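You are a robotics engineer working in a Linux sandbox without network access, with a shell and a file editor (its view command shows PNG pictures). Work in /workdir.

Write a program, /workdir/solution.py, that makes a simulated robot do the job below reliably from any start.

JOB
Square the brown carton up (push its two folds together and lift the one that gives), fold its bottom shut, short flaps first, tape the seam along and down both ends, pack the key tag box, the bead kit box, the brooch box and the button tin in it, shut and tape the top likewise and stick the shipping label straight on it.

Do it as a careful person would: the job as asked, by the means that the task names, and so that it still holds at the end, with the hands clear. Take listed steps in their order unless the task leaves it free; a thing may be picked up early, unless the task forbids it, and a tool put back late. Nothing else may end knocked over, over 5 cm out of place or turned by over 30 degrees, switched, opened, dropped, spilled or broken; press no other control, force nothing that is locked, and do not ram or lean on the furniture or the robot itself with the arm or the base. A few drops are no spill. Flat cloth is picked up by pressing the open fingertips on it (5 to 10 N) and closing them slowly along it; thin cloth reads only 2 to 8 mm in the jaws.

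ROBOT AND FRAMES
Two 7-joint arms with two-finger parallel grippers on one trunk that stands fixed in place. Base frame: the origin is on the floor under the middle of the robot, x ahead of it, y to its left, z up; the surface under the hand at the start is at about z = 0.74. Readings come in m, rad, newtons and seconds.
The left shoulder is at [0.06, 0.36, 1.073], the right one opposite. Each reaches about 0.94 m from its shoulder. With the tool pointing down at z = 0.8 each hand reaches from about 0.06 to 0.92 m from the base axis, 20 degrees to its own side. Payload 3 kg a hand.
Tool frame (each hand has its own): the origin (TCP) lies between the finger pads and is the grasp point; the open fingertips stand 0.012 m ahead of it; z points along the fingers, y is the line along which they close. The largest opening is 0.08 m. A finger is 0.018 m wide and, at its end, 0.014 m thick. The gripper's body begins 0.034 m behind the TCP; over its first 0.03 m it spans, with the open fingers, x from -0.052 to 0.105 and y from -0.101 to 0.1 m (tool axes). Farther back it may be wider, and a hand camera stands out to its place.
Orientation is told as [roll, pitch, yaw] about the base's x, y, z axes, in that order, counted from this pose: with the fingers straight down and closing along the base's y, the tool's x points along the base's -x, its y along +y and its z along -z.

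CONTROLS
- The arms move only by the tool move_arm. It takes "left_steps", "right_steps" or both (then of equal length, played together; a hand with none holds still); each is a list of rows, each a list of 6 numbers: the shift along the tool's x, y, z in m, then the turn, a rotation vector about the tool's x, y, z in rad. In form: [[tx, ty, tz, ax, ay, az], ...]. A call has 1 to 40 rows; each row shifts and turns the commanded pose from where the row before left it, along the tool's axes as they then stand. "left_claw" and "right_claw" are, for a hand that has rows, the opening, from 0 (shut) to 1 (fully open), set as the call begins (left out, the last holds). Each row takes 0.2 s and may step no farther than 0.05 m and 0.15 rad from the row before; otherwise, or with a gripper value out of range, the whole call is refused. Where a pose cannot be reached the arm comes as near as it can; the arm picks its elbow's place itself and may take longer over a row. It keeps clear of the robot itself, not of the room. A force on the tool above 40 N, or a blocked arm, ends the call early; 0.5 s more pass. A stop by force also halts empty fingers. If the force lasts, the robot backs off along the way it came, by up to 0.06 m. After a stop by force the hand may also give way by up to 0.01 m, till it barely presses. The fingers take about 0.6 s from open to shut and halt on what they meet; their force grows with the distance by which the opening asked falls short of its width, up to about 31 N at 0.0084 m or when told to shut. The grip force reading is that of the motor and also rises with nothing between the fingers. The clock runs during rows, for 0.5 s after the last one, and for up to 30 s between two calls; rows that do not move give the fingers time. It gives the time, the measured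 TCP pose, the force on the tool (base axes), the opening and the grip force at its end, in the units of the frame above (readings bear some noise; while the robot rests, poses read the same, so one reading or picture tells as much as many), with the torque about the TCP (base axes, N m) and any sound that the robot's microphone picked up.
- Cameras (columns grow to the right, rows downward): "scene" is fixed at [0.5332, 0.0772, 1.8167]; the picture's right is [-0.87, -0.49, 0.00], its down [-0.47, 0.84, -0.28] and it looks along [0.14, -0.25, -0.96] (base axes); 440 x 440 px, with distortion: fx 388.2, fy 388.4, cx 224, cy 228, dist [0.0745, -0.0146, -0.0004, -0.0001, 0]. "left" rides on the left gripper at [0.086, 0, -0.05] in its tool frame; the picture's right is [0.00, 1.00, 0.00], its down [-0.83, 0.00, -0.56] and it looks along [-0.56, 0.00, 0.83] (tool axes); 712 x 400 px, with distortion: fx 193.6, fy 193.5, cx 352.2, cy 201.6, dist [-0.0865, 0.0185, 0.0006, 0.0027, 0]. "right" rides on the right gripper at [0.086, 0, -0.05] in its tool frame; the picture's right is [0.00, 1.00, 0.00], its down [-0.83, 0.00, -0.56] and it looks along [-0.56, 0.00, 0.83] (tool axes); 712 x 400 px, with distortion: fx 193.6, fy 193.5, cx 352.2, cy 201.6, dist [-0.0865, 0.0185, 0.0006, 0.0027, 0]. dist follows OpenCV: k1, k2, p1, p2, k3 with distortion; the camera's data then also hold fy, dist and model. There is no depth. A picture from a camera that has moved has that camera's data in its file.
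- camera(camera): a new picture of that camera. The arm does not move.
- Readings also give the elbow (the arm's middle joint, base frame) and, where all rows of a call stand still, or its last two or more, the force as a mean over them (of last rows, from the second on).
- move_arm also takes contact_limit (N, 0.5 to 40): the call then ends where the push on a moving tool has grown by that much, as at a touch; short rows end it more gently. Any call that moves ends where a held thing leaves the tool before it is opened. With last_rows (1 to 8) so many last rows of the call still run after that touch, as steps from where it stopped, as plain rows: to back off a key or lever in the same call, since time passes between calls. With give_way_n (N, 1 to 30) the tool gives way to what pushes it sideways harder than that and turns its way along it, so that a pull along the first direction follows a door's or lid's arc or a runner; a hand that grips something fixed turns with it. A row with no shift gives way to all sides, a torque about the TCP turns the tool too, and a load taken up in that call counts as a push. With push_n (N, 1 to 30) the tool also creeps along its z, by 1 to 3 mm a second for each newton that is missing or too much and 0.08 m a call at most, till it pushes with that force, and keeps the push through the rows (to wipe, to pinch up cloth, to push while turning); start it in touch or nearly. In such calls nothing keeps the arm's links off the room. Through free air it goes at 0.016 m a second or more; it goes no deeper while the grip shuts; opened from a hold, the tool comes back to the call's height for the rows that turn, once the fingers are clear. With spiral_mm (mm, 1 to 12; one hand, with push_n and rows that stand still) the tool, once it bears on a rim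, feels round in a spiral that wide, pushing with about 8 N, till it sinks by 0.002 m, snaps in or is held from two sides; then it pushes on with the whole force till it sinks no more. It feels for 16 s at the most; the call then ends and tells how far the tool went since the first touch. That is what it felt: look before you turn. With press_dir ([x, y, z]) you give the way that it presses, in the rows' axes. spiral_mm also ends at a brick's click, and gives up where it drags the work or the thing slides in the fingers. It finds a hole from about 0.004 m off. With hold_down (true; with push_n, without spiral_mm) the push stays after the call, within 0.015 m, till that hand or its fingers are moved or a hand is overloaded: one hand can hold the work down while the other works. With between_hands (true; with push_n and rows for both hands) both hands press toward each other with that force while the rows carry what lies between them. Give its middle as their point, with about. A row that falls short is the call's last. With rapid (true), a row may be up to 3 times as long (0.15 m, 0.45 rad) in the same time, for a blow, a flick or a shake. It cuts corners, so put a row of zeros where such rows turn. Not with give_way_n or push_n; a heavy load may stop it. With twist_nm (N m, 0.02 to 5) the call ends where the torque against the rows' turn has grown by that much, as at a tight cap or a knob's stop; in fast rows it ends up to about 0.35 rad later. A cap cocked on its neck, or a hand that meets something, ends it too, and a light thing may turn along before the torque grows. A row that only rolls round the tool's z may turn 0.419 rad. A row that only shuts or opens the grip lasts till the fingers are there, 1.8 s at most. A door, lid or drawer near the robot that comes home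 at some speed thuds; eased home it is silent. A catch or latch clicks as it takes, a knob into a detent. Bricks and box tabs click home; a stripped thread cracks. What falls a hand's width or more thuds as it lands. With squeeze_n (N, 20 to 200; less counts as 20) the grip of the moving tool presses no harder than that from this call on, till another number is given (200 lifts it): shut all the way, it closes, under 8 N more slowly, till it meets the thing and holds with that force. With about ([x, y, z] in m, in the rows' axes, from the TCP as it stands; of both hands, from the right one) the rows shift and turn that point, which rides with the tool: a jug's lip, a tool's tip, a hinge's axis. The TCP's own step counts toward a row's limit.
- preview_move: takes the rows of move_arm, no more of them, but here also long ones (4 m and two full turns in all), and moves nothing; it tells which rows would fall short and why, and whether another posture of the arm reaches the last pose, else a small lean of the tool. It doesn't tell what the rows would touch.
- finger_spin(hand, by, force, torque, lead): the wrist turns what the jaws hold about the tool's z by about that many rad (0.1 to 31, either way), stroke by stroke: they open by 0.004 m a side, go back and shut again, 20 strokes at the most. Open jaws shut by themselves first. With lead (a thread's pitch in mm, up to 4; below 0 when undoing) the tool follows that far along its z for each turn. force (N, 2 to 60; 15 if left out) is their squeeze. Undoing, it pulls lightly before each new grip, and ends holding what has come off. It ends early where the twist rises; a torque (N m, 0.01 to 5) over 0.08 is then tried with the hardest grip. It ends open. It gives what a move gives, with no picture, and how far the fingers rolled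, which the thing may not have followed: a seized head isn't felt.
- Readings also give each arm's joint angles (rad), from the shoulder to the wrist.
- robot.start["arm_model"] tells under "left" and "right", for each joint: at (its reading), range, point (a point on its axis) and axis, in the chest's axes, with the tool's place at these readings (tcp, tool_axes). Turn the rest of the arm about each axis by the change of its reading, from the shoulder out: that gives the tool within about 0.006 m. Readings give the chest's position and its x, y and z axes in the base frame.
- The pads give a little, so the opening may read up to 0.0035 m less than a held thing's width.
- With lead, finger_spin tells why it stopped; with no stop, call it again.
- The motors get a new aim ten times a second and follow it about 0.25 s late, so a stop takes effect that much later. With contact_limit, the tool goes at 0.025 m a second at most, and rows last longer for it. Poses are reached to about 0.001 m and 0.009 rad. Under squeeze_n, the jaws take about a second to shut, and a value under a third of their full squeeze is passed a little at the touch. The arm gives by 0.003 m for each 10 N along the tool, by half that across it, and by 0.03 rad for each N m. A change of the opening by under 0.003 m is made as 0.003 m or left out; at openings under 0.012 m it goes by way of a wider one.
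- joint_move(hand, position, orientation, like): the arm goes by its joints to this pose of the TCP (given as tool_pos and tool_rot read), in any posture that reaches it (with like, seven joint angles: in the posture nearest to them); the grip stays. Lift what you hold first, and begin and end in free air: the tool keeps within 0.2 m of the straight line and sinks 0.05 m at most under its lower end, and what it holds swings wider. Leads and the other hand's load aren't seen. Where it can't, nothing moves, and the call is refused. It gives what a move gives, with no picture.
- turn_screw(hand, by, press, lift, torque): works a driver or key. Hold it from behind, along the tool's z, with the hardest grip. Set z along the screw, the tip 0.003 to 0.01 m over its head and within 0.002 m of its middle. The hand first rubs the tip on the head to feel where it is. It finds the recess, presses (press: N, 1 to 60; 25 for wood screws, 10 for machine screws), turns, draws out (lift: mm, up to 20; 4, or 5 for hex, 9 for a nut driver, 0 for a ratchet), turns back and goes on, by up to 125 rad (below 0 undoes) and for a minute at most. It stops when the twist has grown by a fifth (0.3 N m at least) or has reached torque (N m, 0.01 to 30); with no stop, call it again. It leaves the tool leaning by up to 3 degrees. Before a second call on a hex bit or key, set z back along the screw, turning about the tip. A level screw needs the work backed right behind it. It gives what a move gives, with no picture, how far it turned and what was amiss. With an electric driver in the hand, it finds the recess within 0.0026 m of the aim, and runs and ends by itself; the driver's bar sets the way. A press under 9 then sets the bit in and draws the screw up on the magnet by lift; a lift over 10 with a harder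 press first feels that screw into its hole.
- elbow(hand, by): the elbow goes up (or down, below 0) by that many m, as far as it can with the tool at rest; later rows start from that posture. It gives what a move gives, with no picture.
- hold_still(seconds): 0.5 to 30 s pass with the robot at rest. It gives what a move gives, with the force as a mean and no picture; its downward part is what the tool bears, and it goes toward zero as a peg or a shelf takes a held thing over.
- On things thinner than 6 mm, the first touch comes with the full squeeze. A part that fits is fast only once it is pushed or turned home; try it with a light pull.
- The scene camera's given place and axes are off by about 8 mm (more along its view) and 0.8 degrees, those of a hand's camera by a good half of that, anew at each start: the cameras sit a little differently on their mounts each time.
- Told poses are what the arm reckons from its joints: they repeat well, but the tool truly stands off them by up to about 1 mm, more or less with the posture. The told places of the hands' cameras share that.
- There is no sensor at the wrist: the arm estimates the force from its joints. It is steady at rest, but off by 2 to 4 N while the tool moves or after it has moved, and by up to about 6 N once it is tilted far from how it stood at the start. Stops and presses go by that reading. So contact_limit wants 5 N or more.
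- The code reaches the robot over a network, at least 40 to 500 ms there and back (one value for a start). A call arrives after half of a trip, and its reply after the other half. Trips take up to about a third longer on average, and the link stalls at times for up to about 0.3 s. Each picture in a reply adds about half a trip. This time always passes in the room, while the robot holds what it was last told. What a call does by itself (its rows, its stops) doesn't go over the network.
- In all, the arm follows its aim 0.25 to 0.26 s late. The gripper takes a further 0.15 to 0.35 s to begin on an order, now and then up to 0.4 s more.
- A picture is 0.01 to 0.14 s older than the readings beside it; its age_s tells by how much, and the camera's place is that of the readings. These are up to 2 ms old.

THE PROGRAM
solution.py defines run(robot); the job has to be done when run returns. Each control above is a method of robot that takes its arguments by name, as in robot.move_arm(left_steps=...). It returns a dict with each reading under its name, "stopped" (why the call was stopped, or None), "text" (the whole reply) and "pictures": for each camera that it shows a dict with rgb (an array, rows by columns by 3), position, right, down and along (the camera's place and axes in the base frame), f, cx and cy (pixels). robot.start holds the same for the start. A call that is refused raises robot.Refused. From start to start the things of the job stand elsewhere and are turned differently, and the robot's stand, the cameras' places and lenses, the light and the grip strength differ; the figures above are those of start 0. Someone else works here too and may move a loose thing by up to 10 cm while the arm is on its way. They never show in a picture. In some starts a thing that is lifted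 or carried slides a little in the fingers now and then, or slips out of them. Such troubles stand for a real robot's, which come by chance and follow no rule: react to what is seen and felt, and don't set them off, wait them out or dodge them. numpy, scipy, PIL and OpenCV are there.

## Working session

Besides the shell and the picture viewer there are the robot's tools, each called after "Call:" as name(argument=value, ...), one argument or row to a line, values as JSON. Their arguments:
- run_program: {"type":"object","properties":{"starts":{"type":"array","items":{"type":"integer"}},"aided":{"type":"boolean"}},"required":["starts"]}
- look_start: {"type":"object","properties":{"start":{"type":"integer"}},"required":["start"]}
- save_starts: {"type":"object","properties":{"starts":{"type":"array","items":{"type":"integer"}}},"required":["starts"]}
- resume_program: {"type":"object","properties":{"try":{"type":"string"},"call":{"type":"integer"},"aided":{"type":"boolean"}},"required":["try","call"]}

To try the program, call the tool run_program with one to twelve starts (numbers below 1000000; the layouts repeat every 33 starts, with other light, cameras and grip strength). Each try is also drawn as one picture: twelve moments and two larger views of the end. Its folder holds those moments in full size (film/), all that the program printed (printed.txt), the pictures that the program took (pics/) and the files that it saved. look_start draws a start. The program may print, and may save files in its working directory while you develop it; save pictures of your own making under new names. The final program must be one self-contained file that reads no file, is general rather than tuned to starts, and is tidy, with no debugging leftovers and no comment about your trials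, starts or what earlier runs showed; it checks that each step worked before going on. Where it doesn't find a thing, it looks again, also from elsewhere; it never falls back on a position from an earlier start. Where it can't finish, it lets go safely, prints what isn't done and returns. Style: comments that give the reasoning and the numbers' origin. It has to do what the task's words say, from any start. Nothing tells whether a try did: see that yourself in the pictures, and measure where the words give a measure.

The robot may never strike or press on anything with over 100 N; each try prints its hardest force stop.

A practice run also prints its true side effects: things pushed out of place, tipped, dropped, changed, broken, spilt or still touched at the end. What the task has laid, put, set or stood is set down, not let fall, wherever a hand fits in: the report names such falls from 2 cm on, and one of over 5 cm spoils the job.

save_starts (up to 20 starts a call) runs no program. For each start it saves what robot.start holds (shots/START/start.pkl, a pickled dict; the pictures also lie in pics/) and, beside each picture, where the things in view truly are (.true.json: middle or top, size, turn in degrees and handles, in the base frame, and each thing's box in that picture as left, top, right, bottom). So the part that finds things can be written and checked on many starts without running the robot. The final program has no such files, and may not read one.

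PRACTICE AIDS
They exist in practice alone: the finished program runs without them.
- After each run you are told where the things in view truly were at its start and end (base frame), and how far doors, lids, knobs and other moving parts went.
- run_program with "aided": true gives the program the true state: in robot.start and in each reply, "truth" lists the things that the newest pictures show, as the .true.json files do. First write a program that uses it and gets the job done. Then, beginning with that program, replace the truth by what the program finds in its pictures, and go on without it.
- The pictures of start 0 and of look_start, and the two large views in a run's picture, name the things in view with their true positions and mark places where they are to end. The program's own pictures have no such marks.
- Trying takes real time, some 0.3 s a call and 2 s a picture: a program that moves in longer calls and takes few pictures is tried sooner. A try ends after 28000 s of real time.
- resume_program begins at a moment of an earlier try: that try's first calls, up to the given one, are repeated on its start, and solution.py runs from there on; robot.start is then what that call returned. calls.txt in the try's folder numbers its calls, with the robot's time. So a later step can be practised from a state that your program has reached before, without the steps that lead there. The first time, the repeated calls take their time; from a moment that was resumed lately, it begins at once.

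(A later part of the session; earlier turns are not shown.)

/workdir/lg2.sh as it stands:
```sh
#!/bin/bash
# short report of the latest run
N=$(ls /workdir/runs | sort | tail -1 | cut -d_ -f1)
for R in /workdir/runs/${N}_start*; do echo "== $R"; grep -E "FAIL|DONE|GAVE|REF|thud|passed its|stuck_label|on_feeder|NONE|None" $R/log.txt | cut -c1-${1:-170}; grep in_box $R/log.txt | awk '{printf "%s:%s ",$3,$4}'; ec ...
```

Call:
run_program(
  starts=[0,13,18,22],
  aided=true,
)

```text
start 0: the program ran to its end; ended at 1521 s after 738 calls; force stops 0; side effects: none; picture: runs/111_start0/film.png
truly, at the start (base frame, m): brown carton middle [0.649, -0.188, 0.742], turned -71.0 degrees; key tag box middle [0.736, 0.196, 0.754], turned 87.0 degrees; brown carton inside top [0.607, -0.202, 0.818], turned -71.0 degrees; bead kit box middle [0.615, -0.005, 0.757], turned 81.0 degrees; brooch box middle [0.767, 0.011, 0.756], turned -52.0 degrees; button tin middle [0.624, 0.091, 0.754], turned 59.0 degrees; shipping label middle [0.886, 0.009, 0.815], turned -65.0 degrees; brown carton left bottom flap middle [0.557, -0.182, 0.748], turned to 0.0 degrees (shut 90.0, open 0.0); brown carton front bottom flap middle [0.565, -0.216, 0.742], turned to 0.0 degrees (shut 90.0, open 0.0); brown carton back bottom flap middle [0.613, -0.358, 0.751], turned to 0.0 degrees (shut 90.0, open 0.0); brown carton left wall middle [0.637, -0.154, 0.748], turned to 2.0 degrees (shut 90.0, open 0.0); brown carton back wall middle [0.697, -0.329, 0.751], turned to 178.0 degrees (shut 90.0, open 0.0); brown carton left top flap middle [0.718, -0.127, 0.748], turned to 0.0 degrees (shut 90.0, open 0.0); brown carton front top flap middle [0.733, -0.159, 0.742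], turned to 0.0 degrees (shut 90.0, open 0.0); brown carton back top flap middle [0.781, -0.301, 0.751], turned to 0.0 degrees (shut 90.0, open 0.0); label feeder middle [0.91, 0.02, 0.777], turned -65.0 degrees
truly, at the end (base frame, m): brown carton middle [0.669, -0.098, 0.792], turned -39.0 degrees; shipping label middle [0.593, -0.182, 0.845], turned -129.0 degrees
truly, parts that move: brown carton left bottom flap turns from 90 (shut) to 0 (open) degrees: 0 at the start, 0 to 146 on the way, 89.7 at the end; brown carton front bottom flap turns from 90 (shut) to 0 (open) degrees: 0 at the start, 0 to 90.3 on the way, 90 at the end; brown carton back bottom flap turns from 90 (shut) to 0 (open) degrees: 0 at the start, 0 to 90.3 on the way, 90 at the end; brown carton left wall turns from 90 (shut) to 0 (open) degrees: 2 at the start, 2 to 135 on the way, 89.5 at the end; brown carton back wall turns from 90 (shut) to 0 (open) degrees: 178 at the start, 45 to 178 on the way, 90.5 at the end; brown carton left top flap turns from 90 (shut) to 0 (open) degrees: 0 at the start, -1.2 to 141.4 on the way, 89.9 at the end; brown carton front top flap turns from 90 (shut) to 0 (open) degrees: 0 at the start, -127.3 to 90.4 on the way, 90.2 at the end; brown carton back top flap turns from 90 (shut) to 0 (open) degrees: 0 at the start, -1 to 90.3 on the way, 90.2 at the end

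start 13: the program ran to its end; ended at 741 s after 312 calls; force stops 1, the hardest at 40 N; side effects: none; picture: runs/111_start13/film.png
truly, at the start (base frame, m): brown carton middle [0.625, -0.175, 0.742], turned -90.0 degrees; key tag box middle [0.713, 0.14, 0.754], turned -6.0 degrees; brown carton inside top [0.58, -0.175, 0.818], turned -90.0 degrees; bead kit box middle [0.518, -0.006, 0.757], turned 67.0 degrees; brooch box middle [0.457, 0.146, 0.756], turned 78.0 degrees; button tin middle [0.597, 0.182, 0.754], turned 148.0 degrees; shipping label middle [0.76, 0.04, 0.815], turned -90.0 degrees; brown carton back wall middle [0.625, -0.325, 0.751], turned to 178.0 degrees (shut 90.0, open 0.0); brown carton back top flap middle [0.714, -0.325, 0.751], turned to 0.0 degrees (shut 90.0, open 0.0); brown carton back bottom flap middle [0.536, -0.325, 0.751], turned to 0.0 degrees (shut 90.0, open 0.0); brown carton right wall middle [0.625, -0.36, 0.744], turned to 2.0 degrees (shut 90.0, open 0.0); brown carton left wall middle [0.625, -0.14, 0.748], turned to 2.0 degrees (shut 90.0, open 0.0); brown carton front top flap middle [0.714, -0.175, 0.742], turned to 0.0 degrees (shut 90.0, open 0.0); brown carton front bottom flap middle [0.536, -0.175, 0.742], turned to 0.0 degrees (shut 90.0, open 0.0); brown carton left top flap middle [0.71, -0.14, 0.748], turned to 0.0 degrees (shut 90.0, open 0.0); brown carton right bottom flap middle [0.54, -0.36, 0.744], turned to -0.0 degrees (shut 90.0, open 0.0)
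truly, at the end (base frame, m): brown carton middle [0.479, -0.161, 0.866], turned -54.0 degrees; key tag box middle [0.713, 0.14, 0.754], turned -6.0 degrees; brown carton inside top [0.541, -0.116, 0.911], turned -54.0 degrees; bead kit box middle [0.74, 0.24, 0.757], turned 0.0 degrees; brooch box middle [0.479, 0.26, 0.756], turned 90.0 degrees; button tin middle [0.641, 0.239, 0.754], turned 151.0 degrees; shipping label middle [0.76, 0.04, 0.815], turned -90.0 degrees; red tape gun middle [0.788, -0.44, 0.789], turned 131.0 degrees; brown carton left bottom flap middle [0.498, -0.055, 0.913], turned to 90.4 degrees (shut 90.0, open 0.0); brown carton back bottom flap middle [0.571, -0.092, 0.917], turned to 90.3 degrees (shut 90.0, open 0.0); brown carton left wall middle [0.475, -0.025, 0.866], turned to 90.5 degrees (shut 90.0, open 0.0); leaflet middle [1.044, -0.28, 0.873], turned -90.0 degrees; brown carton front bottom flap middle [0.51, -0.139, 0.917], turned to 90.3 degrees (shut 90.0, open 0.0); brown carton right top flap middle [0.606, -0.207, 0.782], turned to -1.0 degrees (shut 90.0, open 0.0); brown carton back wall middle [0.602, -0.07, 0.866], turned to 89.5 degrees (shut 90.0, open 0.0); brown carton left top flap middle [0.475, -0.025, 0.782], turned to 0.2 degrees (shut 90.0, open 0.0)
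truly, parts that move: brown carton back wall turns from 90 (shut) to 0 (open) degrees: 178 at the start, 45 to 178 on the way, 89.5 at the end; brown carton back top flap turns from 90 (shut) to 0 (open) degrees: 0 at the start, -0.5 to 2 on the way, 0.3 at the end; brown carton back bottom flap turns from 90 (shut) to 0 (open) degrees: 0 at the start, 0 to 90.4 on the way, 90.3 at the end; brown carton right wall turns from 90 (shut) to 0 (open) degrees: 2 at the start, 2 to 135 on the way, 90.5 at the end; brown carton left wall turns from 90 (shut) to 0 (open) degrees: 2 at the start, 2 to 135 on the way, 90.5 at the end; brown carton front top flap turns from 90 (shut) to 0 (open) degrees: 0 at the start, 0 to 1.9 on the way, 1.5 at the end; brown carton front bottom flap turns from 90 (shut) to 0 (open) degrees: 0 at the start, -0.2 to 90.3 on the way, 90.3 at the end; brown carton left top flap turns from 90 (shut) to 0 (open) degrees: 0 at the start, 0 to 0.2 on the way, 0.2 at the end
Trouble in squaring the carton up: stopped in row 8 (left hand): the force on the tool passed its limit at 40 
Trouble in taping the bottom: what was held has left the hand
Trouble in taping the bottom: the right hand fell short
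Trouble in taping the bottom: the right hand fell short
GAVE UP taping the bottom Hindered('the right hand fell short')

start 18: the program ran to its end; ended at 893 s after 434 calls; force stops 0; side effects: none; picture: runs/111_start18/film.png
truly, at the start (base frame, m): key tag box middle [0.496, 0.105, 0.754], turned 123.0 degrees; brown carton inside top [0.709, -0.038, 0.818], turned -177.0 degrees; bead kit box middle [0.536, 0.214, 0.757], turned 97.0 degrees; brooch box middle [0.605, 0.191, 0.756], turned 95.0 degrees; button tin middle [0.641, 0.284, 0.754], turned -106.0 degrees; shipping label middle [0.76, 0.14, 0.815], turned -90.0 degrees; brown carton back top flap middle [0.566, -0.178, 0.751], turned to 0.0 degrees (shut 90.0, open 0.0); brown carton back wall middle [0.562, -0.089, 0.751], turned to 178.0 degrees (shut 90.0, open 0.0); brown carton back bottom flap middle [0.557, 0.0, 0.751], turned to 0.0 degrees (shut 90.0, open 0.0); brown carton right bottom flap middle [0.522, -0.006, 0.744], turned to -0.0 degrees (shut 90.0, open 0.0); brown carton front top flap middle [0.715, -0.171, 0.742], turned to 0.0 degrees (shut 90.0, open 0.0); label feeder middle [0.786, 0.14, 0.777], turned -90.0 degrees; brown carton left top flap middle [0.75, -0.165, 0.748], turned to 0.0 degrees (shut 90.0, open 0.0); brown carton left wall middle [0.746, -0.08, 0.748], turned to 2.0 degrees (shut 90.0, open 0.0); brown carton front bottom flap middle [0.707, 0.007, 0.742], turned to 0.0 degrees (shut 90.0, open 0.0); red tape gun middle [0.639, -0.456, 0.769], turned 10.0 degrees
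truly, at the end (base frame, m): brown carton middle [0.609, -0.046, 0.866], turned 128.0 degrees; key tag box middle [0.638, 0.381, 0.754], turned -180.0 degrees; brown carton inside top [0.549, -0.093, 0.911], turned 128.0 degrees; bead kit box middle [0.519, 0.439, 0.757], turned -180.0 degrees; button tin middle [0.641, 0.284, 0.754], turned -106.0 degrees; shipping label middle [0.76, 0.14, 0.815], turned -90.0 degrees; brown carton left wall middle [0.617, -0.18, 0.866], turned to 88.5 degrees (shut 90.0, open 0.0); brown carton left bottom flap middle [0.594, -0.149, 0.913], turned to 90.6 degrees (shut 90.0, open 0.0); red tape gun middle [0.79, -0.36, 0.789], turned 146.0 degrees; brown carton left top flap middle [0.616, -0.18, 0.782], turned to 0.5 degrees (shut 90.0, open 0.0); brown carton front bottom flap middle [0.579, -0.069, 0.917], turned to 90.3 degrees (shut 90.0, open 0.0); brown carton back bottom flap middle [0.516, -0.114, 0.917], turned to 90.3 degrees (shut 90.0, open 0.0); brown carton right bottom flap middle [0.502, -0.034, 0.913], turned to 90.0 degrees (shut 90.0, open 0.0); brown carton back wall middle [0.486, -0.138, 0.866], turned to 91.5 degrees (shut 90.0, open 0.0); brown carton right wall middle [0.479, -0.004, 0.866], turned to 88.5 degrees (shut 90.0, open 0.0); brown carton front top flap middle [0.609, -0.046, 0.778], turned to -0.1 degrees (shut 90.0, open 0.0)
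truly, parts that move: brown carton back top flap turns from 90 (shut) to 0 (open) degrees: 0 at the start, -0.6 to 2.9 on the way, 0.2 at the end; brown carton back wall turns from 90 (shut) to 0 (open) degrees: 178 at the start, 45 to 178 on the way, 91.5 at the end; brown carton back bottom flap turns from 90 (shut) to 0 (open) degrees: 0 at the start, -1.3 to 90.3 on the way, 90.3 at the end; brown carton right bottom flap turns from 90 (shut) to 0 (open) degrees: -0 at the start, -0.1 to 148.7 on the way, 90 at the end; brown carton front top flap turns from 90 (shut) to 0 (open) degrees: 0 at the start, -0.7 to 1.8 on the way, -0.1 at the end; brown carton left top flap turns from 90 (shut) to 0 (open) degrees: 0 at the start, 0 to 0.5 on the way, 0.5 at the end; brown carton left wall turns from 90 (shut) to 0 (open) degrees: 2 at the start, 2 to 135 on the way, 88.5 at the end; brown carton front bottom flap turns from 90 (shut) to 0 (open) degrees: 0 at the start, 0 to 90.3 on the way, 90.3 at the end
Trouble in taping the bottom: what was held has left the hand
Trouble in taping the bottom: what was held has left the hand
Trouble in taping the bottom: what was held has left the hand
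Trouble in taping the bottom: the right hand fell short
Trouble in taping the bottom: the right hand fell short
GAVE UP taping the bottom Hindered('the right hand fell short')

start 22: the program ran to its end; ended at 1763 s after 741 calls; force stops 0; side effects: none; picture: runs/111_start22/film.png
truly, at the start (base frame, m): brown carton middle [0.625, -0.259, 0.742], turned -107.0 degrees; key tag box middle [0.592, -0.057, 0.754], turned -94.0 degrees; brown carton inside top [0.582, -0.246, 0.818], turned -107.0 degrees; bead kit box middle [0.511, -0.003, 0.757], turned 90.0 degrees; brooch box middle [0.635, 0.088, 0.756], turned 129.0 degrees; button tin middle [0.708, -0.091, 0.754], turned 103.0 degrees; shipping label middle [0.803, -0.114, 0.815], turned -88.0 degrees; brown carton back bottom flap middle [0.496, -0.377, 0.751], turned to 0.0 degrees (shut 90.0, open 0.0); brown carton back wall middle [0.581, -0.402, 0.751], turned to 178.0 degrees (shut 90.0, open 0.0); brown carton back top flap middle [0.666, -0.428, 0.751], turned to 0.0 degrees (shut 90.0, open 0.0); brown carton front bottom flap middle [0.54, -0.233, 0.742], turned to 0.0 degrees (shut 90.0, open 0.0); red tape gun middle [0.658, -0.61, 0.769], turned 15.0 degrees; brown carton left bottom flap middle [0.554, -0.201, 0.748], turned to 0.0 degrees (shut 90.0, open 0.0); brown carton left wall middle [0.635, -0.225, 0.748], turned to 2.0 degrees (shut 90.0, open 0.0); brown carton front top flap middle [0.71, -0.285, 0.742], turned to 0.0 degrees (shut 90.0, open 0.0); brown carton left top flap middle [0.716, -0.25, 0.748], turned to 0.0 degrees (shut 90.0, open 0.0)
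truly, at the end (base frame, m): brown carton middle [0.564, -0.176, 0.792], turned -39.0 degrees; shipping label middle [0.499, -0.264, 0.845], turned -128.0 degrees
truly, parts that move: brown carton back bottom flap turns from 90 (shut) to 0 (open) degrees: 0 at the start, -0.7 to 90.3 on the way, 90 at the end; brown carton back wall turns from 90 (shut) to 0 (open) degrees: 178 at the start, 45 to 178 on the way, 90.1 at the end; brown carton back top flap turns from 90 (shut) to 0 (open) degrees: 0 at the start, -1 to 90.3 on the way, 90.2 at the end; brown carton front bottom flap turns from 90 (shut) to 0 (open) degrees: 0 at the start, -0.5 to 90.3 on the way, 90 at the end; brown carton left bottom flap turns from 90 (shut) to 0 (open) degrees: 0 at the start, 0 to 148.2 on the way, 89.7 at the end; brown carton left wall turns from 90 (shut) to 0 (open) degrees: 2 at the start, 2 to 135 on the way, 89.9 at the end; brown carton front top flap turns from 90 (shut) to 0 (open) degrees: 0 at the start, -128.2 to 90.4 on the way, 90.2 at the end; brown carton left top flap turns from 90 (shut) to 0 (open) degrees: 0 at the start, -0.2 to 143.9 on the way, 89.9 at the end
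```

```bash
cd /workdir && ./lg2.sh
```

```text
== /workdir/runs/111_start0
  CHECK#716 on_feeder False 0.40
  CHECK#736 find_stuck_label off [-0.008 -0.005] 0.3 s0.67
DONE t1521
bead:0 broo:0 key:0 butt:19 bead:982 broo:300 key:0 butt:0 broo:1072 key:0 butt:0 key:1039 butt:14 butt:1051 
0.05 0.00 0.27 1.00 1.00 1.00 0.00 0.05 0.27 1.00 1.00 1.00 
[-3.2 0.7 -2] tilt 90 [-3.3 0.8 -2.2] tilt 90 [-0.9 1 -0.7] tilt 89 [-0.5 0.5 -1.2] tilt 90 [0.3 1.1 -1.3] tilt 90 [-0.1 1.2 -1.5] tilt 90 [-0.8 1.2 -0.6] tilt 90 [-1.1 1 -0.4] tilt 90 
0 19 79 105 120 171 326 369 485 537 690 
== /workdir/runs/111_start13
#82 t185  L [0.546 0.081 0.79] F[0.5 0.4 1.1] w0.0403 R [0.559 -0.302 0.752] F[0.1 -0.7 0.5] w0.0395 >> stopped in row 8 (left hand): the force on the tool passed its lim
FAILED squaring the carton up Trouble('stopped in row 8 (left hand): the force on the tool passed its limit at 40 N (the readings are from after the s arrive:307 < move:2
FAILED taping the bottom Slipped('what was held has left the hand') arrive:305 < move:290 < put_gun:1534 < tape:1473 < watched:1825
  SEE#256 gun at None NONE s0.25
  SEE#259 gun at None s0.41
FAILED taping the bottom Hindered('the right hand fell short') arrive:309 < move:290 < approach:1064 < take_gun:1494 < tape:1457
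  SEE#278 gun at None NONE s0.25
  SEE#281 gun at None s0.38
FAILED taping the bottom Hindered('the right hand fell short') arrive:309 < move:290 < approach:1064 < take_gun:1494 < tape:1457
  SEE#301 gun at None NONE s0.26
  SEE#304 gun at None s0.41
FAILED taping the bottom Hindered('the right hand fell short') arrive:309 < move:290 < approach:1064 < take_gun:1494 < tape:1457
GAVE UP

0.05 0.00 
[1.3 0.4 -0.5] tilt 90 [0.4 0.3 0.1] tilt 90 
0 19 71 113 129 181 
== /workdir/runs/111_start18
FAILED taping the bottom Slipped('what was held has left the hand') arrive:305 < move:290 < take_gun:1506 < tape:1471 < watched:1825
#272 t584  R [0.604 -0.478 0.854] F[-0.1 -0.6 1.1] w0.0000 >> heard: thud | stopped in row 10 (right hand): the held thing left the tool; the commanded pose is now the me
FAILED taping the bottom Slipped('what was held has left the hand') arrive:305 < move:290 < put_gun:1537 < tape:1473 < watched:1825
FAILED taping the bottom Slipped('what was held has left the hand') arrive:305 < move:290 < run_tape:1521 < run_tape:1807 < tape:1472
  SEE#386 gun at None NONE s0.22
  SEE#389 gun at None NONE s0.39
FAILED taping the bottom Hindered('the right hand fell short') arrive:309 < move:290 < approach:1064 < take_gun:1494 < tape:1457
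  SEE#407 gun at None NONE s0.20
  SEE#410 gun at None NONE s0.39
FAILED taping the bottom Hindered('the right hand fell short') arrive:309 < move:290 < approach:1064 < take_gun:1494 < tape:1457
  SEE#428 gun at None NONE s0.22
FAILED taping the bottom Hindered('the right hand fell short') arrive:309 < move:290 < approach:1064 < take_gun:1494 < tape:1457
GAVE UP

0.09 0.09 0.00 0.14 0.27 1.00 
[-1 0.8 -0.7] tilt 90 [-0.5 0.8 -1] tilt 90 [-1.6 1.2 -0.9] tilt 90 
0 19 85 111 125 176 
== /workdir/runs/111_start22
  CHECK#717 on_feeder False 0.35
  CHECK#739 find_stuck_label off [0.004 -0.001] 0.6 s0.66
DONE t1763
bead:0 broo:0 key:0 butt:5 bead:973 broo:257 key:0 butt:0 broo:1025 key:0 butt:5 key:1123 butt:10 butt:1015 
0.09 0.09 0.27 1.00 1.00 1.00 0.00 0.05 0.27 1.00 1.00 1.00 
[0.3 2.1 -1.3] tilt 90 [0.6 0.8 -0.8] tilt 90 [-0.4 1.3 -1.2] tilt 90 [-0.4 0.5 -1.1] tilt 90 [0.5 0.7 -1.3] tilt 90 [0.9 0.4 -1.8] tilt 90 [0.5 -0.1 -0.2] tilt 89 [1.1 0.8 -0.7] tilt 89 
0 19 83 110 126 178 324 370 493 545 691 
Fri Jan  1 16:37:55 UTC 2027
```

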